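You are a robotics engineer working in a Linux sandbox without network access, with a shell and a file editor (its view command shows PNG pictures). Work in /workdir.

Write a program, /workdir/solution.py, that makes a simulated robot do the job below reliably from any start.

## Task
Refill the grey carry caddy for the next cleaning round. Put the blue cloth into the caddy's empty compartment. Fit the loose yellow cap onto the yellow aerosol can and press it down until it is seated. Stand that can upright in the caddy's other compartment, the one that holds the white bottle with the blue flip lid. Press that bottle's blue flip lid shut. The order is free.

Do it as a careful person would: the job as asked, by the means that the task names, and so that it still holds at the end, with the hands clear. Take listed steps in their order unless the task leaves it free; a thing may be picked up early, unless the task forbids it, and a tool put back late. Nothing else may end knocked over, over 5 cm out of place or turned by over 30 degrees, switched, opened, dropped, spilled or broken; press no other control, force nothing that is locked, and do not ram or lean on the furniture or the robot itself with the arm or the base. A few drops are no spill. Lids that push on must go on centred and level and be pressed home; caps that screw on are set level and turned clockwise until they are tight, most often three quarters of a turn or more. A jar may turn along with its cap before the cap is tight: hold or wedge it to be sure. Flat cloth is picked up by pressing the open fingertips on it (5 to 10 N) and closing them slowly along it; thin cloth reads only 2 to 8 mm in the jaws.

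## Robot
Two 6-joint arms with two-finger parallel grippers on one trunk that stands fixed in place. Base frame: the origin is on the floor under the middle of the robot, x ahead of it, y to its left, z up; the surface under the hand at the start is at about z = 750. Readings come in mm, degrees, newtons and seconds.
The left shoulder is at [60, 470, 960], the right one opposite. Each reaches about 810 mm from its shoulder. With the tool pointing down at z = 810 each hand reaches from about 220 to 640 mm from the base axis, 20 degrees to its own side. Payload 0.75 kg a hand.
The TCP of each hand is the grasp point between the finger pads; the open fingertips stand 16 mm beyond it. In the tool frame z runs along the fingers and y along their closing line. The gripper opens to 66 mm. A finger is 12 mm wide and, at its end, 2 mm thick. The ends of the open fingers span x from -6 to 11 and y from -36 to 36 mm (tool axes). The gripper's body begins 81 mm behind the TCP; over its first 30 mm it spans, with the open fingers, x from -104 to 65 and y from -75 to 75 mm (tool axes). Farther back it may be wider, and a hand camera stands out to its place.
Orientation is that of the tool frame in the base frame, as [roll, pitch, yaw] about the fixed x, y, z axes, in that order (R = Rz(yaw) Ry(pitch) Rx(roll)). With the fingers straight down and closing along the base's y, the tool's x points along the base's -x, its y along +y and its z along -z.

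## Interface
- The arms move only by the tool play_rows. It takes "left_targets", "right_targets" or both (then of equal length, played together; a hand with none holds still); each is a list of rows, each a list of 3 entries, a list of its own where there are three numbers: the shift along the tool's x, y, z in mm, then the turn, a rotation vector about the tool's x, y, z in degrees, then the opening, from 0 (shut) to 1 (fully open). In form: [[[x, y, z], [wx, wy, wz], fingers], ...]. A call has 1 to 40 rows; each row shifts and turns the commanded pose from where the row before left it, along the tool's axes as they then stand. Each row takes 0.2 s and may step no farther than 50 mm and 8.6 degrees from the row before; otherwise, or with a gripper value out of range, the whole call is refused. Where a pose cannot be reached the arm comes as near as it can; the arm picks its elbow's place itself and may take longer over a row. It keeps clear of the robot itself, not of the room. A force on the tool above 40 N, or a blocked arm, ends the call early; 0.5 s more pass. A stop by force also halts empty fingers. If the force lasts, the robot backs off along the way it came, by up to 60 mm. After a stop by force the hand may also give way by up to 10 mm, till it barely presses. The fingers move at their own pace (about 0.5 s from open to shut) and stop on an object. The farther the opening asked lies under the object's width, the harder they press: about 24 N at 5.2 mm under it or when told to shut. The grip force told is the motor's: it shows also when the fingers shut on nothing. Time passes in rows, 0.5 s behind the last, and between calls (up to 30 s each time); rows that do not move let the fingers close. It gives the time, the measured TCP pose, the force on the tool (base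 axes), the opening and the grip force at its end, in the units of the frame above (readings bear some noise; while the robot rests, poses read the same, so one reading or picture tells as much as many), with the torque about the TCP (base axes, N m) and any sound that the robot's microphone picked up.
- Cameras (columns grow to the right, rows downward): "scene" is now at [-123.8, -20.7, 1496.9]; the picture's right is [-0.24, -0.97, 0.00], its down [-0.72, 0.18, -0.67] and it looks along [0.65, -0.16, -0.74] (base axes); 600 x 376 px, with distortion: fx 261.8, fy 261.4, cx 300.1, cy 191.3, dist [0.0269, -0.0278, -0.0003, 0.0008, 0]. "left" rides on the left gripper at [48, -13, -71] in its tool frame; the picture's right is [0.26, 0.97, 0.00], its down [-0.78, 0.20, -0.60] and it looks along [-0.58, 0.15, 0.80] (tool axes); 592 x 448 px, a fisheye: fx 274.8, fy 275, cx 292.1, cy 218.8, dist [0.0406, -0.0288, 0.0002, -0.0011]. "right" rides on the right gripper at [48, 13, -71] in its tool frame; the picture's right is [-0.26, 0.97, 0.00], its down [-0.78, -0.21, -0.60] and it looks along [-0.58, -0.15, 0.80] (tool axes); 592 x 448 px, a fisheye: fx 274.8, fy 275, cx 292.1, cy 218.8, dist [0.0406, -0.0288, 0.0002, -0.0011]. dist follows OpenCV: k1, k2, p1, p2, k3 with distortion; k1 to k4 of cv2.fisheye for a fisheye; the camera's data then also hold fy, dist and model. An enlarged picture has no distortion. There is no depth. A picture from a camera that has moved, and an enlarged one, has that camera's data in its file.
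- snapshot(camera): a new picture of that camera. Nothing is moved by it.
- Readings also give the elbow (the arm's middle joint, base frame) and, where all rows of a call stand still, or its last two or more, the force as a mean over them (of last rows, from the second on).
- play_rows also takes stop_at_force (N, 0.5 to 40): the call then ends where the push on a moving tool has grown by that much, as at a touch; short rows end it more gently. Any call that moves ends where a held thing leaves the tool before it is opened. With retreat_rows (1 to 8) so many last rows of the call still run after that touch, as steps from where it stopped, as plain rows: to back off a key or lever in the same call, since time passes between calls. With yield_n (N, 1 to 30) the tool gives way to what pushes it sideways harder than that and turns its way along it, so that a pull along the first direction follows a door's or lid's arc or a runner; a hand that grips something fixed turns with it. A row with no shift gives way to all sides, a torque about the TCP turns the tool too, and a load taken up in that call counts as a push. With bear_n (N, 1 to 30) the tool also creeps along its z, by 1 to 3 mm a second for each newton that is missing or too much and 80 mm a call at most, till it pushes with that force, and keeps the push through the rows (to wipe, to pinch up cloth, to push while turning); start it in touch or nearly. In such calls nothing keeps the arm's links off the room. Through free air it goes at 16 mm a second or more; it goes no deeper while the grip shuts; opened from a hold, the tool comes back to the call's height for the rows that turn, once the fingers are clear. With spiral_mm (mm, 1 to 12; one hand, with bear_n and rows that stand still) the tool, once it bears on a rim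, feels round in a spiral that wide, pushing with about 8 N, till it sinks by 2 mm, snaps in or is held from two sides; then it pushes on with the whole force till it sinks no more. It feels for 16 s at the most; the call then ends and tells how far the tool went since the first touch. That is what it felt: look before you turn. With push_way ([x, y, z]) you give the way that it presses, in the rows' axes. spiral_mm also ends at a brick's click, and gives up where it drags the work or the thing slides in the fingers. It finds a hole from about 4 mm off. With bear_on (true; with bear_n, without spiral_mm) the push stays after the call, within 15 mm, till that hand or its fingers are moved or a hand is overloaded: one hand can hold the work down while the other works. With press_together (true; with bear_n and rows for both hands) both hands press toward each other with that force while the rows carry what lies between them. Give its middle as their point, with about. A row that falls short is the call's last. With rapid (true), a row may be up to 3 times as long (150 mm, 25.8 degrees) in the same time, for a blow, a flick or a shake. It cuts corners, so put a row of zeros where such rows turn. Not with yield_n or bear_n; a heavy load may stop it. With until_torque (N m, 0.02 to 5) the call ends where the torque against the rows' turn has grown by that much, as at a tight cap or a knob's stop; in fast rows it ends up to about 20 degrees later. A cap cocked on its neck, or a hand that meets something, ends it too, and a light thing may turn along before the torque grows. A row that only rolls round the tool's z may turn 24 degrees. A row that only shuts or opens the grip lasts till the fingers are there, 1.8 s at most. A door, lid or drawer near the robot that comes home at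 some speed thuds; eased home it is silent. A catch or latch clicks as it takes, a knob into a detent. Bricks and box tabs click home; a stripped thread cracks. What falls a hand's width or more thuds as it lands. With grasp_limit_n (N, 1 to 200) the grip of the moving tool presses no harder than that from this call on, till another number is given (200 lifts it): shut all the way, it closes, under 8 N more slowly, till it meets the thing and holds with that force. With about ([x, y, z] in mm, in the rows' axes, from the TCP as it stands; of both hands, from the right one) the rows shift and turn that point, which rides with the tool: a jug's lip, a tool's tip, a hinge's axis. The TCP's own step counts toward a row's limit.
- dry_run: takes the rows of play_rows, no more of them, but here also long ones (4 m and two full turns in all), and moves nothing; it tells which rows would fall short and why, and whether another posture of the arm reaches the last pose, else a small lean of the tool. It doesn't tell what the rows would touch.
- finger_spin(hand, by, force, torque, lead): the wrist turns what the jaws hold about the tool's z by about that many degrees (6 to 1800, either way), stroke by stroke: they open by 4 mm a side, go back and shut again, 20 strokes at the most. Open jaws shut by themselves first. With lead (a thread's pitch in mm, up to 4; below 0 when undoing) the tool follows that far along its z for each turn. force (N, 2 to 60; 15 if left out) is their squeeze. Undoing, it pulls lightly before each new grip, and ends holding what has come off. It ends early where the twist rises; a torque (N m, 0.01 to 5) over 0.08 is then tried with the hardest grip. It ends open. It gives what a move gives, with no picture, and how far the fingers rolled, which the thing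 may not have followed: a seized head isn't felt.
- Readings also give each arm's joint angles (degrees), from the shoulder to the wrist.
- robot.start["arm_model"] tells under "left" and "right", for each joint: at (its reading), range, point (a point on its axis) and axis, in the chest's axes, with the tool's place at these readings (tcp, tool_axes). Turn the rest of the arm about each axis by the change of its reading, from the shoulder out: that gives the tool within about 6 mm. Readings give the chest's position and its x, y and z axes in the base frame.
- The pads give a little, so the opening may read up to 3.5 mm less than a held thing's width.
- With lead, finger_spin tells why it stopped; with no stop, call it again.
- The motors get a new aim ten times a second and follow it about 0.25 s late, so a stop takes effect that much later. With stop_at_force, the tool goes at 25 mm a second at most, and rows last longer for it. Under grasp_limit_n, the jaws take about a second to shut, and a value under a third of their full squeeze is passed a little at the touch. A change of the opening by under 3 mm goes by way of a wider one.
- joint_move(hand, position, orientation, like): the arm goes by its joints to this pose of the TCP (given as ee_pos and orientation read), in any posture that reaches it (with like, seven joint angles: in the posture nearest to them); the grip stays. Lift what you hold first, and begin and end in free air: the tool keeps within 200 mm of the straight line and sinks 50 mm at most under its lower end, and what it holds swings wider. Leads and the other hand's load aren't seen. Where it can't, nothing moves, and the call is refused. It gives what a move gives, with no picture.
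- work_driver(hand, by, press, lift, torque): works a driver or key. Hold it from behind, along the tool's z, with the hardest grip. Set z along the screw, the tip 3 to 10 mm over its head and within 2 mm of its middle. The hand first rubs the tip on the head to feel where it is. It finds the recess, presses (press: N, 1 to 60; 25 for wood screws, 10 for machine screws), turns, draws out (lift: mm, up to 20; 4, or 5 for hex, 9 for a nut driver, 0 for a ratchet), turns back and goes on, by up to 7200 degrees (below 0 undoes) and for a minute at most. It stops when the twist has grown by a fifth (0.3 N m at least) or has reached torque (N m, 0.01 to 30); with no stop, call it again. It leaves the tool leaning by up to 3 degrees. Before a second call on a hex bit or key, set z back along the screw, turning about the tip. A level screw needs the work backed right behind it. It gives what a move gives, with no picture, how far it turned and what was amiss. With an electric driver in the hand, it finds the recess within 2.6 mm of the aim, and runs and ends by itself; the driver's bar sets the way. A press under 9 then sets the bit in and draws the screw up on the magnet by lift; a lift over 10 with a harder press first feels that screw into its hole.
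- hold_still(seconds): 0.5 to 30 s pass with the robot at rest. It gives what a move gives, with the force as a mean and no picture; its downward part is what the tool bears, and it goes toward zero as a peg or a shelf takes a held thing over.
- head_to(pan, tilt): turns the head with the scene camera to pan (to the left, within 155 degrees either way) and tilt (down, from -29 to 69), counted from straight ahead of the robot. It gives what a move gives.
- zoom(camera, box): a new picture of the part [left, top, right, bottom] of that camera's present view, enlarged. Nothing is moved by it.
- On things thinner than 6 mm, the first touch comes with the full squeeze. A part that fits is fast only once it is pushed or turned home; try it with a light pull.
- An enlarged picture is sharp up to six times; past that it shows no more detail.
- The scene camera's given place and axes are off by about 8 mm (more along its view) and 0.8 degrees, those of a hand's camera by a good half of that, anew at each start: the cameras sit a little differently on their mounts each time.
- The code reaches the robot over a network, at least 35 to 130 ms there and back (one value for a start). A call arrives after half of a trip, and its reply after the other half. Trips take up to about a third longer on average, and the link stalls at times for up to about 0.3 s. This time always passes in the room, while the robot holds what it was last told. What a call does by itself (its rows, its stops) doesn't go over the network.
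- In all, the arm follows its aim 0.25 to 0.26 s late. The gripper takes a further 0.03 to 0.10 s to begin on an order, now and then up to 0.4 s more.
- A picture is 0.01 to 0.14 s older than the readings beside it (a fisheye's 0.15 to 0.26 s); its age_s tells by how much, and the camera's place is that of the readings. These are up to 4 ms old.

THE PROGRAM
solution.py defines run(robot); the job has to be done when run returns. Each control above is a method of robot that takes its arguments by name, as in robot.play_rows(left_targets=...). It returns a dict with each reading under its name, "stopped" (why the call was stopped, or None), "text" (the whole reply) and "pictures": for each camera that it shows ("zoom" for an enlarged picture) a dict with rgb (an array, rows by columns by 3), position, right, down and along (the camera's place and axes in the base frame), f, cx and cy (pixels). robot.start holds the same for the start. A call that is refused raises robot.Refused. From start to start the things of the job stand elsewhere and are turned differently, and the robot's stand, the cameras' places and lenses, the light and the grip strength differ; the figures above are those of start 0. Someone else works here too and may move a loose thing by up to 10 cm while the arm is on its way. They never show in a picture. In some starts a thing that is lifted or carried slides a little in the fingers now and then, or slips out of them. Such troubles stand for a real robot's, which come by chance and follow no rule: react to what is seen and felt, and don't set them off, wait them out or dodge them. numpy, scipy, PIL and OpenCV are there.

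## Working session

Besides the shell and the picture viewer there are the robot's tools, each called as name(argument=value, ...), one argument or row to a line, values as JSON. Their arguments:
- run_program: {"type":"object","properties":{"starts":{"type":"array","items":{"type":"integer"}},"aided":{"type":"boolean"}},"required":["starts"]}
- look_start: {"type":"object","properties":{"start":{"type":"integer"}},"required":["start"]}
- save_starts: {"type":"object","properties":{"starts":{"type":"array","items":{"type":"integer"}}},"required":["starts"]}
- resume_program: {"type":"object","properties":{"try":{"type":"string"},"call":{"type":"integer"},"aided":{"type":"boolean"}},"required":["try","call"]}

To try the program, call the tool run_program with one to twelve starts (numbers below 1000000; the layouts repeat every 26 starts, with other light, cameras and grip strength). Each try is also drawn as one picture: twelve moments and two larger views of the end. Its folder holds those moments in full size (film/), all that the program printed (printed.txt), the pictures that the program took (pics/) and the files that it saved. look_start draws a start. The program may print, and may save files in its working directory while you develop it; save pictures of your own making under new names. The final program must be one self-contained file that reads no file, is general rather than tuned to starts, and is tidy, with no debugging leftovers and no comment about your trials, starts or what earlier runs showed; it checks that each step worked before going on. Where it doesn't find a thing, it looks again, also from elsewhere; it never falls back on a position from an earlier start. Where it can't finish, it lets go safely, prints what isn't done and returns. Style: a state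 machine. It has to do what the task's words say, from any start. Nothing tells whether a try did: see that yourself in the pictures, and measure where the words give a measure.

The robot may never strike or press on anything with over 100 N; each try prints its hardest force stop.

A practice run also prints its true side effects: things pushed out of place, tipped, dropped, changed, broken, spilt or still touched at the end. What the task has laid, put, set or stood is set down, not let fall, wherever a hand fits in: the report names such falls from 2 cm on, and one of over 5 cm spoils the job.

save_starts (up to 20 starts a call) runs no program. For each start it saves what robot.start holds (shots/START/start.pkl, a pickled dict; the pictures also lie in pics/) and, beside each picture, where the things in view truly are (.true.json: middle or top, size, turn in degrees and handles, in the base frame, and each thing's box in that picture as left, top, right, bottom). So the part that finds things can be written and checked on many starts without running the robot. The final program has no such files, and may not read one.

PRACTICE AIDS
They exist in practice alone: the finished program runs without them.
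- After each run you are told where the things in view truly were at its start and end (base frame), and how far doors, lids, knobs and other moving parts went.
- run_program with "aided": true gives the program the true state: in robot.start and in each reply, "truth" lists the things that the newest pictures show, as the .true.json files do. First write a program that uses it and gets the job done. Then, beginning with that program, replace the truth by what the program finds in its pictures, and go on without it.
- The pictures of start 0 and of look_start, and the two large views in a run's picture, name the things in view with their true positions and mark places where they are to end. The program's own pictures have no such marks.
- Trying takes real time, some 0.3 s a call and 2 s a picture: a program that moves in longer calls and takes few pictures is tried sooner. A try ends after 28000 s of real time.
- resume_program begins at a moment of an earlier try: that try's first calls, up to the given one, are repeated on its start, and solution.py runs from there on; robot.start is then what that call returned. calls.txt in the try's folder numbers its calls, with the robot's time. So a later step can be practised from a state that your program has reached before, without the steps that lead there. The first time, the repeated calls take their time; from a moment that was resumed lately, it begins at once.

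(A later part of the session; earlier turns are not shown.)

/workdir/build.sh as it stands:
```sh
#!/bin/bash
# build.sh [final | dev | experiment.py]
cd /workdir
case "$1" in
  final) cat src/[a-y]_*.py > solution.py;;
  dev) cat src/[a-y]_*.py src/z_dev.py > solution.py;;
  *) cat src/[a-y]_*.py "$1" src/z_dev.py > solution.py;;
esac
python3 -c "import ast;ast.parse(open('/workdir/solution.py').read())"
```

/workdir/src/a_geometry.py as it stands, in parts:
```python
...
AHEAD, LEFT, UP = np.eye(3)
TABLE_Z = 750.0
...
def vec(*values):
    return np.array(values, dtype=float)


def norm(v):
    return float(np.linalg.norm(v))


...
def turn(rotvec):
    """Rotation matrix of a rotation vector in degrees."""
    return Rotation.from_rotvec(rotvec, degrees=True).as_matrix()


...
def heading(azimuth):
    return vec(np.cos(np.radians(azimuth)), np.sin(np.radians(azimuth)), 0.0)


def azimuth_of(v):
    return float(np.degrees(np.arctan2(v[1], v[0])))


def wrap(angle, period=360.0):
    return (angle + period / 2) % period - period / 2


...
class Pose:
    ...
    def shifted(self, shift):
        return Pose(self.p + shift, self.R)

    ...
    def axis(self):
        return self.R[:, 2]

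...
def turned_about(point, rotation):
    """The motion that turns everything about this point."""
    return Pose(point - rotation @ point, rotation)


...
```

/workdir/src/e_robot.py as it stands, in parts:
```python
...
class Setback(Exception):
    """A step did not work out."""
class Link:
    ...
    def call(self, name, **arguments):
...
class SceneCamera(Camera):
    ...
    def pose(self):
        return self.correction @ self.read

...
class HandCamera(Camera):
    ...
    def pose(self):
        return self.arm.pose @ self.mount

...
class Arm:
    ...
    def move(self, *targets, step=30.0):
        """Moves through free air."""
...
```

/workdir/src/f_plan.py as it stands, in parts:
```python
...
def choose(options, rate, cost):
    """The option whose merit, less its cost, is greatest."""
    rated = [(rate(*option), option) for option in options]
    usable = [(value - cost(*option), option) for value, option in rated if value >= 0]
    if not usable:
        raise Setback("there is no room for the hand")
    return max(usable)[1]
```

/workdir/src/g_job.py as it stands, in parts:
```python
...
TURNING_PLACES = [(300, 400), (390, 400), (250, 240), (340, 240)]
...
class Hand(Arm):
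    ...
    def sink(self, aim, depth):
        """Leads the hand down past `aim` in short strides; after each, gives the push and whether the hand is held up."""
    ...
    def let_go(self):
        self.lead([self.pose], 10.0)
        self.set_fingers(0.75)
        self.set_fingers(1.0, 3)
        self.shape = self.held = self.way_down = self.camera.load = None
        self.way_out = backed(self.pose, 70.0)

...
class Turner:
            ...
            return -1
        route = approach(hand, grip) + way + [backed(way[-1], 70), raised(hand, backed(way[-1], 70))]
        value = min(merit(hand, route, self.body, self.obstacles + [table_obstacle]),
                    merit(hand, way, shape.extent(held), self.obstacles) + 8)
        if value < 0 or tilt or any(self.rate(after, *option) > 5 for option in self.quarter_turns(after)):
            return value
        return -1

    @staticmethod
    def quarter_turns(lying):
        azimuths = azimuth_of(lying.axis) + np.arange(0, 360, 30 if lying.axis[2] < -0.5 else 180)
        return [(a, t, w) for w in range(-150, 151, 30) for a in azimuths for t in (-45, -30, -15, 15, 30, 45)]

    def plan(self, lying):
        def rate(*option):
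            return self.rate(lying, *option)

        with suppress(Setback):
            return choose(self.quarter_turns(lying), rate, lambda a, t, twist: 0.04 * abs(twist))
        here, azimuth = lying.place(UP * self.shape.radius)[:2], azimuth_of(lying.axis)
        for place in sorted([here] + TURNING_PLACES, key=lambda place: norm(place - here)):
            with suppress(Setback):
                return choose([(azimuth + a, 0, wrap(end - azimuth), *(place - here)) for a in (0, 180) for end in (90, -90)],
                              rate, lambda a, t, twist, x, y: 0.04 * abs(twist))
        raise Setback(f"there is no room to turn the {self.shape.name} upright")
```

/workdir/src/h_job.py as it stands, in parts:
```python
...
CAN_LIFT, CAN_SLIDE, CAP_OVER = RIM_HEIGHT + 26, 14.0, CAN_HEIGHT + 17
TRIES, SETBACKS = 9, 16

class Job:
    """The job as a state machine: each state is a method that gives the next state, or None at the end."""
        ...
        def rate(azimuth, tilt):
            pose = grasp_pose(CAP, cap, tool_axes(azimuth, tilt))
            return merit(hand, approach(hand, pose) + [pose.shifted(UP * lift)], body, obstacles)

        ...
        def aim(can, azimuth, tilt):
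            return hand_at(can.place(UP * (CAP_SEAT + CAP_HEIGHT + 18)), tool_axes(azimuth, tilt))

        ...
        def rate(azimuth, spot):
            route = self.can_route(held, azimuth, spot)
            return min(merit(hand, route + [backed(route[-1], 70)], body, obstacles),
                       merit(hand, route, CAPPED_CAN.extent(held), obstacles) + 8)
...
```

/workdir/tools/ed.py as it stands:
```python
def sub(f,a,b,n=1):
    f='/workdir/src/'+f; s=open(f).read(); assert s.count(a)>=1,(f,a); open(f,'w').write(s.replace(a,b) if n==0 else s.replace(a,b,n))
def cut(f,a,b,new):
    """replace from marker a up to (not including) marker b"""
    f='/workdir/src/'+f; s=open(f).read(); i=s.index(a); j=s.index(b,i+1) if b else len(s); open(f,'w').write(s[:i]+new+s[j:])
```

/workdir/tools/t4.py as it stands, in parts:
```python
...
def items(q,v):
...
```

```bash
cd /workdir && python3 - <<'EOF'
import sys; sys.path.insert(0,'tools')
from ed import sub,cut
cut('g_job.py','''    @staticmethod
    def quarter_turns''','''        raise Setback(f"there is no room to turn''','''    @staticmethod
    def azimuths(lying):
        return azimuth_of(lying.axis) + np.arange(0, 360, 30 if lying.axis[2] < -0.5 else 180)

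    def quarter_turns(self, lying):
        return [(azimuth, tilt, twist) for twist in range(-150, 151, 30) for azimuth in self.azimuths(lying)
                for tilt in (-45, -30, -15, 15, 30, 45)]

    def plan(self, lying):
        here = lying.place(UP * self.shape.radius)[:2]
        choices = [self.quarter_turns(lying)]
        for place in sorted([here] + TURNING_PLACES, key=lambda place: norm(place - here)):
            choices.append([(azimuth, 0, wrap(crosswise - azimuth_of(lying.axis)), *(place - here))
                            for azimuth in self.azimuths(lying) for crosswise in (90, -90)])
        for options in choices:
            with suppress(Setback):
                return choose(options, lambda *option: self.rate(lying, *option), lambda a, t, twist, *_: 0.04 * abs(twist))
''')
sub('h_job.py','TRIES, SETBACKS = 9, 16','TRIES, SETBACKS = 12, 20')
EOF
cat > exp10.py <<'EOF'
def run(robot):
    """only the can's part; the first press is too light, and the can is toppled after the first lift"""
    J = Job(robot)
    J.parts = {k: v for k, v in J.parts.items() if 'can' in k.split()}
    J.undone = set(J.parts)
    hand = J.left
    def light(aim, depth, force):
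        del hand.press
        return any(stalled or push > 5 or hand.pose.p[2] < aim.p[2] - 4 for push, stalled in hand.sink(aim, depth))
    hand.press = light
    def topple():
        del J.stand_can
        can = hand.pose @ hand.held
        way = np.random.default_rng(int(abs(can.p[0] * 1000))).uniform(40, 140) if can.p[1] < 270 else np.random.default_rng(int(abs(can.p[0] * 1000))).choice([10, 120])
        foot = vec(*can.p[:2], TABLE_Z + 22)
        hand.move(hand.pose.shifted(foot - can.p))
        hand.move(turned_about(foot, turn(heading(way + 90) * 20)) @ hand.pose)
        hand.let_go()
        J.link.call('hold_still', seconds=5)
        return J.survey
    J.stand_can = topple
    J.run()
EOF
./build.sh exp10.py
```

```text
(no output)
```

run_program(
  starts=[0,3,7,13,20,24],
  aided=true,
)

```text
start 0: the program ran to its end; ended at 212 s after 187 calls; force stops 0; side effects: none; picture: runs/033_start0/film.png
truly, at the start (base frame, mm): cleaning cloth middle [320.0, -452.0, 753.0], its own corners [[183.0, -332.0, 753.0], [200.0, -588.0, 753.0], [457.0, -572.0, 754.0], [440.0, -315.0, 755.0]], 100% lying open; caddy top [332.0, -90.0, 755.0], turned -90.0 degrees; furniture polish can middle [360.0, 166.0, 847.0], turned 116.0 degrees; cream cleaner flip lid middle [482.0, -201.0, 977.0], turned to 120.0 degrees (shut 0.0, open 150.0); cream cleaner middle [449.0, -201.0, 857.0], turned -90.0 degrees; carry caddy middle [390.0, -90.0, 856.0], turned -90.0 degrees; lid middle [370.0, 270.0, 776.0], turned -90.0 degrees
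truly, at the end (base frame, mm): cleaning cloth middle [320.0, -452.0, 753.0], its own corners [[183.0, -332.0, 753.0], [200.0, -588.0, 753.0], [457.0, -572.0, 754.0], [440.0, -315.0, 755.0]], 100% lying open; caddy top [332.0, -90.0, 754.0], turned -90.0 degrees; furniture polish can middle [457.0, 25.0, 852.0], turned 67.0 degrees; cream cleaner flip lid middle [482.0, -201.0, 976.0], turned to 120.1 degrees (shut 0.0, open 150.0)
truly, parts that move: cream cleaner flip lid turns from 0 (shut) to 150 (open) degrees: 120 at the start, 120 to 120.1 on the way, 120.1 at the end

start 3: the program ran to its end; ended at 383 s after 309 calls; force stops 0; side effects: none; picture: runs/033_start3/film.png
truly, at the start (base frame, mm): cleaning cloth middle [370.0, -502.0, 753.0], its own corners [[232.0, -382.0, 753.0], [249.0, -638.0, 753.0], [507.0, -622.0, 754.0], [490.0, -365.0, 755.0]], 100% lying open; caddy top [381.0, -140.0, 755.0], turned -90.0 degrees; furniture polish can middle [226.0, 166.0, 847.0], turned 71.0 degrees; cream cleaner flip lid middle [532.0, -251.0, 977.0], turned to 120.0 degrees (shut 0.0, open 150.0); cream cleaner middle [498.0, -250.0, 857.0], turned -90.0 degrees; carry caddy middle [440.0, -140.0, 856.0], turned -90.0 degrees
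truly, at the end (base frame, mm): cleaning cloth middle [370.0, -502.0, 753.0], its own corners [[232.0, -382.0, 753.0], [249.0, -638.0, 753.0], [507.0, -622.0, 754.0], [490.0, -365.0, 755.0]], 100% lying open; caddy top [382.0, -140.0, 755.0], turned -90.0 degrees; furniture polish can middle [507.0, -23.0, 852.0], turned 85.0 degrees; cream cleaner flip lid middle [532.0, -251.0, 976.0], turned to 120.1 degrees (shut 0.0, open 150.0)
truly, parts that move: cream cleaner flip lid turns from 0 (shut) to 150 (open) degrees: 120 at the start, 120 to 120.1 on the way, 120.1 at the end
Setback in bring_cap: the cap could not be brought over the can.
Setback in pick_can: the capped can has shifted in the fingers.

start 7: the program ran to its end; ended at 307 s after 236 calls; force stops 0; side effects: none; picture: runs/033_start7/film.png
truly, at the start (base frame, mm): cleaning cloth middle [320.0, -452.0, 753.0], its own corners [[182.0, -332.0, 753.0], [199.0, -588.0, 753.0], [457.0, -572.0, 754.0], [440.0, -315.0, 755.0]], 100% lying open; caddy top [331.0, -90.0, 755.0], turned -90.0 degrees; furniture polish can middle [282.0, 311.0, 847.0], turned 121.0 degrees; cream cleaner flip lid middle [482.0, -201.0, 977.0], turned to 120.0 degrees (shut 0.0, open 150.0); cream cleaner middle [448.0, -200.0, 857.0], turned -90.0 degrees; carry caddy middle [390.0, -90.0, 856.0], turned -90.0 degrees; lid middle [370.0, 270.0, 776.0], turned -90.0 degrees; spare bin bag middle [508.0, 125.0, 761.0]
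truly, at the end (base frame, mm): cleaning cloth middle [320.0, -452.0, 753.0], its own corners [[182.0, -332.0, 753.0], [199.0, -588.0, 753.0], [457.0, -572.0, 754.0], [440.0, -315.0, 755.0]], 100% lying open; caddy top [332.0, -90.0, 755.0], turned -90.0 degrees; furniture polish can middle [467.0, 25.0, 853.0], turned 125.0 degrees; caddy top [449.0, -90.0, 755.0], turned -90.0 degrees; cream cleaner flip lid middle [482.0, -201.0, 976.0], turned to 120.2 degrees (shut 0.0, open 150.0)
truly, parts that move: cream cleaner flip lid turns from 0 (shut) to 150 (open) degrees: 120 at the start, 120 to 120.2 on the way, 120.2 at the end
Setback in topple: the left arm was stopped: stopped in row 5 (left hand): the held thing left the tool; the commanded pose is now the measured one.
Setback in right_can: the left arm was stopped: stopped in row 15 (left hand): the held thing left the tool; the commanded pose is now the measured one.

start 13: the program ran to its end; ended at 211 s after 184 calls; force stops 0; side effects: none; picture: runs/033_start13/film.png
truly, at the start (base frame, mm): cleaning cloth middle [320.0, -452.0, 753.0], its own corners [[182.0, -332.0, 753.0], [199.0, -588.0, 753.0], [457.0, -572.0, 754.0], [440.0, -315.0, 755.0]], 100% lying open; caddy top [331.0, -90.0, 755.0], turned -90.0 degrees; furniture polish can middle [352.0, 148.0, 847.0], turned -29.0 degrees; cream cleaner flip lid middle [482.0, -201.0, 976.0], turned to 120.1 degrees (shut 0.0, open 150.0); cream cleaner middle [448.0, -200.0, 857.0], turned -90.0 degrees; carry caddy middle [390.0, -90.0, 856.0], turned -90.0 degrees; lid middle [370.0, 270.0, 776.0], turned -90.0 degrees
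truly, at the end (base frame, mm): cleaning cloth middle [320.0, -452.0, 753.0], its own corners [[182.0, -332.0, 753.0], [199.0, -588.0, 753.0], [457.0, -572.0, 754.0], [440.0, -315.0, 755.0]], 100% lying open; caddy top [332.0, -90.0, 754.0], turned -90.0 degrees; furniture polish can middle [462.0, 26.0, 852.0], turned -55.0 degrees; cream cleaner flip lid middle [482.0, -201.0, 976.0], turned to 120.2 degrees (shut 0.0, open 150.0)
truly, parts that move: cream cleaner flip lid turns from 0 (shut) to 150 (open) degrees: 120.1 at the start, 120.1 to 120.2 on the way, 120.2 at the end

start 20: the program ran to its end; ended at 226 s after 178 calls; force stops 0; side effects: none; picture: runs/033_start20/film.png
truly, at the start (base frame, mm): cleaning cloth middle [370.0, -452.0, 753.0], its own corners [[233.0, -332.0, 753.0], [250.0, -588.0, 753.0], [507.0, -572.0, 754.0], [490.0, -315.0, 755.0]], 100% lying open; caddy top [381.0, -90.0, 755.0], turned -90.0 degrees; furniture polish can middle [245.0, 117.0, 847.0], turned 95.0 degrees; cream cleaner flip lid middle [532.0, -201.0, 977.0], turned to 120.0 degrees (shut 0.0, open 150.0); cream cleaner middle [498.0, -200.0, 857.0], turned -90.0 degrees; carry caddy middle [440.0, -90.0, 856.0], turned -90.0 degrees; lid middle [420.0, 270.0, 776.0], turned -90.0 degrees
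truly, at the end (base frame, mm): cleaning cloth middle [370.0, -452.0, 753.0], its own corners [[233.0, -332.0, 753.0], [250.0, -588.0, 753.0], [507.0, -572.0, 754.0], [490.0, -315.0, 755.0]], 100% lying open; caddy top [382.0, -90.0, 755.0], turned -90.0 degrees; furniture polish can middle [506.0, 28.0, 853.0], turned 109.0 degrees; cream cleaner flip lid middle [532.0, -201.0, 976.0], turned to 120.1 degrees (shut 0.0, open 150.0)
truly, parts that move: cream cleaner flip lid turns from 0 (shut) to 150 (open) degrees: 120 at the start, 120 to 120.1 on the way, 120.1 at the end

start 24: the program ran to its end; ended at 1358 s after 433 calls; force stops 0; side effects: polish tipped; picture: runs/033_start24/film.png
truly, at the start (base frame, mm): cleaning cloth middle [370.0, -502.0, 753.0], its own corners [[233.0, -382.0, 753.0], [250.0, -638.0, 753.0], [507.0, -622.0, 754.0], [490.0, -365.0, 755.0]], 100% lying open; caddy top [381.0, -140.0, 755.0], turned -90.0 degrees; furniture polish can middle [248.0, 105.0, 847.0], turned 25.0 degrees; cream cleaner flip lid middle [532.0, -251.0, 977.0], turned to 120.0 degrees (shut 0.0, open 150.0); cream cleaner middle [498.0, -250.0, 857.0], turned -90.0 degrees; carry caddy middle [440.0, -140.0, 856.0], turned -90.0 degrees
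truly, at the end (base frame, mm): cleaning cloth middle [370.0, -502.0, 753.0], its own corners [[233.0, -382.0, 753.0], [250.0, -638.0, 753.0], [507.0, -622.0, 754.0], [490.0, -365.0, 755.0]], 100% lying open; caddy top [382.0, -140.0, 755.0], turned -90.0 degrees; furniture polish can middle [293.0, 29.0, 778.0], turned -61.0 degrees; cream cleaner flip lid middle [532.0, -251.0, 976.0], turned to 120.2 degrees (shut 0.0, open 150.0)
truly, parts that move: cream cleaner flip lid turns from 0 (shut) to 150 (open) degrees: 120 at the start, 120 to 120.2 on the way, 120.2 at the end
Setback in right_can: the capped can has shifted in the fingers.
Setback in pick_can: the capped can is not where it was seen.
Setback in right_can: there is no room to turn the can upright.
Setback in right_can: there is no room to turn the can upright.
Setback in right_can: there is no room to turn the can upright.
Setback in right_can: there is no room to turn the can upright.
Setback in right_can: there is no room to turn the can upright.
Setback in right_can: there is no room to turn the can upright.
Setback in right_can: there is no room to turn the can upright.
Not done: the can does not stand capped in the caddy.
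```

```bash
cd /workdir && for s in 0 3 7 13 20 24; do echo "--- $s"; grep -E "^==|Setback|!!" runs/033_start$s/log.txt | grep -vE "survey|check_can|recover" | sed -E 's/.*F (\[[^]]*\]).*!! (.{0,60}).*/\1\2/; s/^== //' | cut -c1-90 | head -24 | tr '\n' '|'; echo; done; echo; grep -n -A32 "== bring_cap" runs/033_start3/log.txt | head -64 | cut -c1-150
```

```text
--- 0
pick_cap 5s|bring_cap 33s|fit_cap 38s|press_cap 70s|[ 5 -7 17]['heard: snap']|pick_can 105s|pick_can 150s|stand_can 174s|
--- 3
pick_cap 6s|bring_cap 28s|fit_cap 31s|bring_cap 44s|fit_cap 48s|bring_cap 57s|fit_cap 60s|bring_cap 70s|fit_cap 73s|bring_cap 84s|Setback in bring_cap: the cap could not be brought over the can.|pick_cap 123s|bring_cap 149s|fit_cap 152s|press_cap 184s|[ 1 -4 18]['heard: snap']|pick_can 216s|pick_can 264s|Setback in pick_can: the capped can has shifted in the fingers.|pick_can 319s|stand_can 346s|
--- 7
pick_cap 9s|bring_cap 40s|fit_cap 45s|press_cap 76s|[ 2 -4 19]['heard: snap']|pick_can 106s|[-6  0 -2]['heard: thud, thud', 'stopped in row 5 (left hand): the hel|Setback in topple: the left arm was stopped: stopped in row 5 (left hand): the held thing |right_can 144s|[1 0 7]['stopped in row 15 (left hand): the held thing left the too|Setback in right_can: the left arm was stopped: stopped in row 15 (left hand): the held th|right_can 186s|pick_can 243s|stand_can 270s|
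--- 13
pick_cap 6s|bring_cap 31s|fit_cap 34s|press_cap 66s|[ 7 -8 19]['heard: snap']|pick_can 101s|pick_can 148s|stand_can 176s|
--- 20
pick_cap 9s|bring_cap 40s|fit_cap 44s|press_cap 77s|[ 4 -8 17]['heard: snap']|pick_can 112s|pick_can 162s|stand_can 188s|
--- 24
pick_cap 6s|bring_cap 29s|fit_cap 33s|press_cap 64s|[ 3 -4 14]['heard: snap']|pick_can 95s|[-1  0 -9]['heard: thud']|right_can 142s|Setback in right_can: the capped can has shifted in the fingers.|pick_can 226s|Setback in pick_can: the capped can is not where it was seen.|right_can 366s|Setback in right_can: there is no room to turn the can upright.|right_can 525s|Setback in right_can: there is no room to turn the can upright.|right_can 692s|Setback in right_can: there is no room to turn the can upright.|right_can 834s|Setback in right_can: there is no room to turn the can upright.|right_can 1001s|Setback in right_can: there is no room to turn the can upright.|right_can 1144s|Setback in right_can: there is no room to turn the can upright.|right_can 1293s|

41:== bring_cap 28s
42-   chose [-62.2] merit 60.0
43-         TRUE lid [ 282.  205. 1010.] tilt 4
44-   #33 31s l9 [282.2, 200.3, 1025.7] [178   8 117] F [ 11 -12   5] g 55.1  
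45-      fit20 close cap [282.  199.5 983.8] tilt [   1.1   -5.1 -159.7] sup 0.88 vis 0.80 moved [ 1.8 -1.8 -0.9]
46-      weigh slide 1.3 0.85 0.88 0.86
47-      fit21 wide can [221.4 160.8 746.9] tilt [ 1.4  0.7 52. ] sup 0.73 vis 1.00 moved [0. 0. 0.]
48-      fit22 close can [222.4 160.3 748. ] tilt [ 0.9  0.9 52.1] sup 0.86 vis 1.00 moved [ 1.  -0.6  1.1]
49-== fit_cap 31s
50-         TRUE lid [235. 154. 980.] tilt 3
51-   #37 39s l8 [235.6, 147.4, 1000.9] [179   4 118] F [-6 13 -6] g 55.0  
52-      fit23 close cap [234.9 148.2 954.1] tilt [   2.4   -4.9 -159.4] sup 0.88 vis 0.85 moved [ 1.1 -0.8 -5.3]
53-      weigh slide 6.3 0.88 0.88 0.88
54-      fit24 close can [229.6 155.4 747.3] tilt [-2.4 -0.6 52. ] sup 0.88 vis 0.64 moved [ 1.4 -2.8  0.2]
55-         TRUE lid [225. 167. 976.] tilt 1
56-   #40 42s l3 [225.6, 159.1, 996.2] [179   2 118] F [  8 -10   0] g 55.0  
57-      fit25 close cap [222.7 162.9 949.9] tilt [  -0.5    0.2 -159.6] sup 0.88 vis 0.85 moved [ 0.2  0.6 -0.1]
58-      weigh slide 6.2 0.88 0.88 0.88
59-      fit26 close can [219.8 169.3 748.9] tilt [ 2.4  0.3 52. ] sup 0.98 vis 0.36 moved [-3.   6.   0.9]
60-         TRUE lid [228. 166. 951.] tilt 1
61-   #43 44s l3 [229.2, 158.2, 977.7] [179   0 118] F [-1  2  3] g 55.0  
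62-      fit27 close cap [226.7 161.  928.5] tilt [   0.4   -1.6 -159.7] sup 0.93 vis 0.88 moved [ 0.4 -0.1 -3. ]
63-      weigh slide 8.9 0.93 0.92 0.92
64-      fit28 close can [225.3 161.2 749.4] tilt [-0.  -0.  52.1] sup 0.88 vis 0.27 moved [-0.1  0.1  0.8]
65:== bring_cap 44s
66-   chose [-61.9] merit 60.0
67-         TRUE lid [288. 194. 999.] tilt 1
68-   #46 48s l7 [289.8, 187.5, 1025.7] [179  -1 118] F [-10  12  -8] g 55.0  
69-      fit29 close cap [287.6 190.5 973.3] tilt [   0.6   -1.6 -159.2] sup 0.93 vis 0.90 moved [ 1.2 -0.3 -3.6]
70-      weigh slide 12.4 0.93 0.92 0.93
71-      fit30 wide can [232.2 163.6 744.5] tilt [ 0.9 -2.5 54.1] sup 0.75 vis 0.83 moved [0. 0. 0.]
72-      fit31 close can [229.  159.6 745.3] tilt [ 0.3 -0.8 54.1] sup 0.88 vis 1.00 moved [-3.2 -4.   0.8]
73-== fit_cap 48s
74-         TRUE lid [236. 150. 983.] tilt 2
75-   #50 54s l7 [237.1, 141.6, 1009.4] [178  -2 118] F [-6 15 -7] g 55.0  
76-      fit32 close cap [234.8 145.8 956.6] tilt [   0.4    0.4 -159.3] sup 0.89 vis 0.90 moved [ 1.   0.7 -0.6]
77-      weigh slide 12.4 0.89 0.89 0.89
78-      fit33 close can [223.3 158.9 746.6] tilt [-0.1  0.4 54.1] sup 0.96 vis 0.46 moved [-3.1  2.1  0.5]
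79-         TRUE lid [226. 165. 974.] tilt 2
80-   #53 57s l3 [228.1, 156.5, 1000.1] [179  -3 118] F [  8 -16   3] g 55.0  
81-      fit34 close cap [224.7 161.1 947.8] tilt [  -0.3    0.5 -159.3] sup 0.88 vis 0.90 moved [ 0.4  0.7 -0.1]
82-      weigh slide 12.3 0.88 0.85 0.88
83-      fit35 close can [225.8 160.3 746.7] tilt [-0.5 -0.2 54.1] sup 0.55 vis 0.20 moved [1.4 0.3 0. ]
84:== bring_cap 57s
85-   chose [-62.1] merit 60.0
86-         TRUE lid [ 288.  192. 1002.] tilt 1
87-   #56 60s l6 [290.6, 184.7, 1028.6] [179  -2 118] F [-10  12  -8] g 55.0  
88-      fit36 close cap [287.6 188.2 975.9] tilt [  -0.1   -0.7 -159.8] sup 0.93 vis 0.90 moved [ 0.6  0.2 -0.6]
89-      weigh slide 12.4 0.92 0.93 0.92
90-      fit37 wide can [226.5 158.9 743.9] tilt [ 0.5 -0.5 54.1] sup 0.78 vis 0.83 moved [0. 0. 0.]
91-      fit38 close can [227.6 158.3 745.6] tilt [ 0.1 -0.4 54.1] sup 0.92 vis 0.95 moved [ 1.  -0.6  1.7]
92-== fit_cap 60s
93-         TRUE lid [234. 152. 984.] tilt 2
94-   #60 67s l7 [235.6, 143.3, 1010.4] [178  -2 118] F [-5  9 -2] g 55.0  
95-      fit39 close cap [232.5 147.3 958. ] tilt [   0.3    0.4 -159.6] sup 0.88 vis 0.90 moved [ 0.2  0.4 -0.1]
96-      weigh slide 12.3 0.88 0.88 0.86
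97-      fit40 close can [223.  159.5 746.2] tilt [-0.1  0.4 54.1] sup 0.95 vis 0.43 moved [-3.   2.5  0.2]
98-         TRUE lid [226. 165. 973.] tilt 2
99-   #63 69s l3 [227.8, 156.4, 999.0] [179  -2 118] F [  8 -16   4] g 55.0  
100-   #64 70s l2 [228.0, 157.3, 1000.3] [179  -2 118] F [  7 -15   0] g 55.0  
101-      fit41 close cap [224.7 160.8 948. ] tilt [  -0.3   -0.3 -159.7] sup 0.89 vis 0.90 moved [ 0.3 -0.1 -0.1]
102-      weigh slide 12.4 0.89 0.89 0.89
103-      fit42 close can [225.6 159.8 746.3] tilt [-0.5 -0.1 54.1] sup 0.60 vis 0.28 moved [ 1.2 -0.7  0. ]
104:== bring_cap 70s
```

```bash
cd /workdir && for s in 7 24; do echo "--- $s"; grep -A400 "== pick_can" runs/033_start$s/log.txt | awk '/== right_can/{p=1} p' | grep -vE "TRUE lid|wide|calib" | head -62 | cut -c1-165; done
```

```text
--- 7
== right_can 144s
   chose [ 89. -45. -30.] merit 36.4
   #127 156s l18 [281.7, 530.0, 1010.7] [178 -46 -90] F [1 1 5] g 65.9  
      fit63 close capped_can [275.6 338.3 766.5] tilt [-70.7  63.9  66.7] sup 0.74 vis 1.00 moved [-0.2  0.8 -0.1]
   #130 162s l12 [276.6, 562.3, 856.0] [180 -44 -90] F [3 1 5] g 65.9  
   #131 163s l2 [274.0, 565.8, 855.0] [180 -43 -91] F [-5 -7  2] g 65.9  
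      fit65 close capped_can [278.4 330.8 763.3] tilt [-69.5  63.3  66.8] sup 0.65 vis 0.90 moved [0.6 0.  2.4]
      fit66 close capped_can [278.9 330.8 766.2] tilt [-70.2  63.8  66.6] sup 0.77 vis 0.88 moved [ 0.2 -9.2  0.3]
   #135 166s l5 [279.1, 528.6, 824.3] [-180  -41  -91] F [3 4 4] g 65.9  
   #136 167s l2 [278.6, 528.3, 823.3] [-180  -41  -91] F [2 3 6] g 65.9  
      fit68 close capped_can [278.3 329.7 775.1] tilt [-71.7  65.6  65.3] sup 0.83 vis 0.86 moved [-0.1 -0.2  0.1]
   #139 171s l9 [277.5, 483.4, 777.1] [-180  -41  -91] F [4 4 7] g 65.9  
      fit69 close capped_can [276.4 331.5 773.7] tilt [-71.2  65.8  64.9] sup 0.79 vis 0.84 moved [-1.9  1.7 -1. ]
   #141 172s l2 [276.7, 484.1, 774.4] [180 -41 -91] F [-7 -5  6] g 65.9  
   #142 174s l2 [277.5, 484.9, 774.3] [180 -41 -91] F [-6 -5 10] g 56.0  
   #143 175s l1 [277.5, 484.9, 774.2] [180 -41 -91] F [-3 -1  8] g 55.7  
         TRUE furniture polish can [283. 429. 789.] tilt 83
   #144 176s l3 [278.4, 486.1, 790.1] [180 -41 -91] F [  8   3 -15] g 55.7  
         TRUE furniture polish can [290. 432. 779.] tilt 90
   #145 180s l29 [301.1, 457.4, 889.7] [-180   -1 -103] F [1 0 7] g 0.0  !! ['stopped in row 15 (left hand): the held thing left the tool; the commanded pose is now 
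Setback in right_can: the left arm was stopped: stopped in row 15 (left hand): the held thing left the tool; the commanded pose is now the measured one.
== recover 180s
== survey 180s
   #146 182s l8 [299.3, 458.1, 1016.2] [ 180   -2 -103] F [  0   0 -10] g 0.0  
   #147 183s l1 [299.4, 459.0, 1017.5] [ 180   -2 -103] F [-1 -1 -7] g 65.6  
   #148 186s l13 [278.5, 501.5, 1129.5] [ 180    0 -179] F [ 1  0 -9] g 65.6  
      fit70 close caddy [385.7 -95.1 750.1] tilt [ 0.  -0.  -0.1] sup 0.82 vis 1.00 moved [-0.  -0.   0.1]
== check_can 186s
      fit74 close capped_can [267.3 331.2 776.7] tilt [-60.3  74.7  60.1] sup 0.73 vis 1.00 moved [ 1.2  0.4 -1.3]
      fit75 close seated_cap [268.3 330.9 776. ] tilt [-60.4  74.4  60.5] sup 0.77 vis 1.00 moved [ 1.  -0.3 -0.7]
   -> right_can {'caddy': array([385.7, -95.1, 750. ]), 'top': None, 'can': array([267.3, 331.2, 778.5]), 'cap': array([368.8, 265.6, 750. ])} None
== right_can 186s
   chose [ 77.8 -45.    0. ] merit 36.4
   #155 197s l15 [311.4, 533.0, 1010.4] [ 179  -45 -103] F [2 2 7] g 65.6  
      fit77 close capped_can [266.1 344.9 767.4] tilt [-60.9  71.9  61.2] sup 0.81 vis 1.00 moved [-0.3  1.  -1.1]
   #158 204s l12 [311.9, 569.2, 855.9] [-180  -44 -102] F [3 1 6] g 65.6  
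      fit79 close capped_can [265.6 337.6 765.9] tilt [-59.6  71.8  60.5] sup 0.76 vis 0.90 moved [-1.5  0.6  5.8]
   #161 206s l5 [304.4, 530.7, 822.6] [-180  -41 -102] F [3 4 4] g 65.6  
      fit81 close capped_can [268.  336.  775.3] tilt [-61.8  73.5  60. ] sup 0.81 vis 0.86 moved [ 2.4 -0.5  0.3]
   #164 210s l9 [298.5, 487.8, 778.1] [-180  -41 -103] F [4 3 5] g 65.6  
   #165 211s l2 [297.7, 486.4, 775.8] [-180  -41 -103] F [4 4 6] g 65.6  
      fit82 close capped_can [266.5 338.2 773.7] tilt [-61.2  73.8  59.5] sup 0.76 vis 0.83 moved [-1.5  2.1 -0.9]
   #167 212s l2 [296.7, 488.6, 774.8] [ 180  -41 -102] F [-7 -6  5] g 65.6  
   #168 213s l2 [297.0, 489.0, 774.5] [ 180  -41 -102] F [-5 -2  6] g 56.0  
   #169 215s l1 [297.1, 489.0, 774.5] [ 180  -41 -102] F [-4 -3  6] g 55.7  
         TRUE furniture polish can [289. 433. 789.] tilt 84
   #170 216s l3 [296.6, 490.1, 790.2] [ 180  -41 -102] F [ 10   4 -14] g 55.7  
         TRUE furniture polish can [269. 376. 863.] tilt 10
   #171 222s l29 [269.2, 365.4, 918.3] [-178   48 -100] F [-7 10 -2] g 55.7  
      fit83 close capped_can [278.7 379.5 765.6] tilt [ 2.4 -6.6 77.1] sup 0.74 vis 0.74 moved [ 4.7 16.   0.9]
      weigh slide 0.5 0.74
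         TRUE furniture polish can [275. 383. 862.] tilt 5
   #173 224s l4 [277.6, 378.4, 917.8] [ 179   43 -102] F [  8 -11  -7] g 55.7  
         TRUE furniture polish can [273. 384. 860.] tilt 5
   #174 225s l2 [276.1, 379.1, 915.8] [ 179   42 -102] F [0 1 1] g 55.7  
         TRUE furniture polish can [273. 383. 858.] tilt 5
   #175 226s l2 [276.2, 378.2, 913.7] [ 178   42 -102] F [ 2 -2  3] g 55.7  
         TRUE furniture polish can [273. 382. 855.] tilt 5
   #176 227s l2 [276.6, 377.6, 910.9] [ 178   42 -102] F [ 1 -2  4] g 55.7  
         TRUE furniture polish can [273. 382. 852.] tilt 5
   #177 228s l2 [276.9, 377.2, 908.5] [ 178   42 -102] F [ 1 -2  3] g 55.7  
   #178 229s l2 [276.5, 377.4, 905.7] [ 178   42 -102] F [ 1 -2  3] g 55.7  
--- 24
== right_can 142s
   chose [ 67.6 -45.  -30. ] merit 36.4
   #123 152s l15 [351.8, 300.5, 1007.4] [ 178  -44 -112] F [1 1 5] g 66.0  
      fit60 close capped_can [280.4  92.7 764.1] tilt [-49.8  75.4  57. ] sup 0.55 vis 1.00 moved [1.7 1.1 1.1]
      fit61 close capped_can [279.3  94.8 795.7] tilt [-55.4  81.   52.1] sup 0.83 vis 1.00 moved [1.  1.1 6.7]
   #127 159s l11 [370.1, 322.5, 866.7] [ 180  -49 -112] F [1 0 5] g 66.0  
   #128 160s l2 [370.2, 326.1, 864.6] [-180  -49 -112] F [14 -1 -6] g 66.0  
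      fit63 close capped_can [292.7 103.3 781.6] tilt [-53.6  76.9  54.5] sup 0.89 vis 0.84 moved [-0.5  0.2  3.4]
   #131 163s l5 [361.5, 290.1, 834.1] [-179  -47 -112] F [2 2 6] g 66.0  
      fit65 close capped_can [291.3 102.7 784.8] tilt [-54.4  77.8  54.2] sup 0.90 vis 0.82 moved [-0.1  0.2  1.2]
   #134 166s l9 [343.2, 247.1, 786.1] [-180  -48 -113] F [4 0 4] g 66.0  
      fit66 close capped_can [291.5 104.  784.8] tilt [-54.3  77.4  54.5] sup 0.88 vis 0.77 moved [0.2 1.2 0.6]
   #136 168s l2 [342.4, 247.5, 785.0] [ 180  -48 -112] F [-1  2  6] g 56.7  
   #137 169s l1 [342.4, 247.4, 785.0] [ 180  -48 -112] F [0 1 7] g 56.4  
         TRUE furniture polish can [312. 199. 789.] tilt 84
   #138 170s l3 [341.1, 248.0, 799.7] [ 179  -48 -112] F [  9  -3 -13] g 56.4  
         TRUE furniture polish can [307. 130. 878.] tilt 21
   #139 176s l29 [297.4, 136.5, 925.9] [-178   43 -141] F [-1  7 -2] g 56.4  
      fit67 close capped_can [301.  129.7 772.8] tilt [ 0.  -3.6 38. ] sup 0.16 vis 0.60 moved [-0.8 -1.1 -1.1]
      weigh slide 0.0 0.16
Setback in right_can: the capped can has shifted in the fingers.
== recover 176s
      fit68 close capped_can [298.3 132.3 769.1] tilt [ 1. -5. 38.] sup 0.47 vis 0.32 moved [-1.4  2.4 -3.7]
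      weigh slide 2.3 0.47
   #142 179s l3 [297.7, 136.4, 926.4] [-179   43 -141] F [  2 -10  -8] g 56.4  
         TRUE furniture polish can [306. 133. 885.] tilt 21
   #143 180s l3 [296.2, 138.4, 932.7] [-179   43 -141] F [  0   1 -12] g 56.4  
   #144 181s l2 [296.4, 138.2, 932.9] [-179   43 -141] F [-1  3  0] g 56.4  
         TRUE furniture polish can [306. 131. 884.] tilt 21
   #145 182s l2 [296.5, 137.3, 932.6] [-178   43 -141] F [-1  4  0] g 56.4  
   #146 183s l2 [296.4, 136.6, 931.7] [-178   42 -140] F [ 0 -1  2] g 56.4  
         TRUE furniture polish can [306. 130. 882.] tilt 20
   #147 184s l2 [296.1, 137.0, 929.9] [-178   42 -140] F [ 0 -3  3] g 56.4  
         TRUE furniture polish can [306. 130. 878.] tilt 20
   #148 185s l2 [296.1, 136.5, 926.6] [-178   42 -140] F [ 0 -3  2] g 56.4  
   #149 186s l2 [296.1, 136.6, 924.6] [-178   42 -140] F [ 1 -1  4] g 56.4  
         TRUE furniture polish can [306. 129. 874.] tilt 20
   #150 187s l2 [296.2, 136.7, 922.0] [-178   42 -140] F [ 0 -3  4] g 56.4  
         TRUE furniture polish can [306. 129. 871.] tilt 20
   #151 188s l2 [296.2, 136.3, 919.8] [-178   42 -140] F [-1 -2  3] g 56.4  
         TRUE furniture polish can [305. 130. 868.] tilt 20
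   #152 189s l2 [296.1, 136.8, 916.8] [-178   42 -140] F [ 1 -4  3] g 56.4  
   #153 190s l2 [296.0, 137.1, 914.5] [-178   42 -140] F [ 0 -2  2] g 56.4  
         TRUE furniture polish can [305. 130. 863.] tilt 20
   #154 191s l2 [295.8, 137.2, 911.5] [-178   42 -140] F [ 1 -2  3] g 56.4  
   #155 192s l2 [295.9, 137.1, 909.3] [-178   42 -140] F [-1  0  3] g 56.4  
         TRUE furniture polish can [305. 129. 859.] tilt 20
   #156 193s l2 [296.0, 137.0, 907.5] [-178   42 -140] F [ 1 -2  3] g 56.4  
         TRUE furniture polish can [305. 129. 856.] tilt 20
   #157 194s l2 [296.0, 136.6, 904.9] [-178   42 -140] F [ 0 -3  3] g 56.4  
         TRUE furniture polish can [305. 129. 853.] tilt 20
   #158 195s l2 [296.4, 136.6, 902.2] [-178   42 -140] F [ 0 -3  3] g 56.4  
   #159 196s l2 [296.5, 136.8, 900.3] [-178   42 -140] F [ 0 -3  4] g 56.4  
         TRUE furniture polish can [306. 129. 851.] tilt 19
   #160 197s l2 [296.9, 137.0, 900.3] [-178   43 -140] F [-1 -3  7] g 56.4  
   #161 198s l2 [297.2, 136.7, 900.5] [-178   43 -140] F [-1 -4 11] g 56.4  
   #162 199s l2 [297.1, 136.8, 900.5] [-178   43 -141] F [-1  2 -1] g 56.1  
   #163 200s l1 [297.1, 136.8, 900.5] [-178   43 -140] F [-2  2 -2] g 56.1  
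         TRUE furniture polish can [304. 126. 851.] tilt 21
   #164 202s l3 [297.7, 136.8, 900.9] [-177   43 -140] F [ 0 -5  1] g 65.4  
== survey 202s
         TRUE furniture polish can [293.  29. 778.] tilt 90
```

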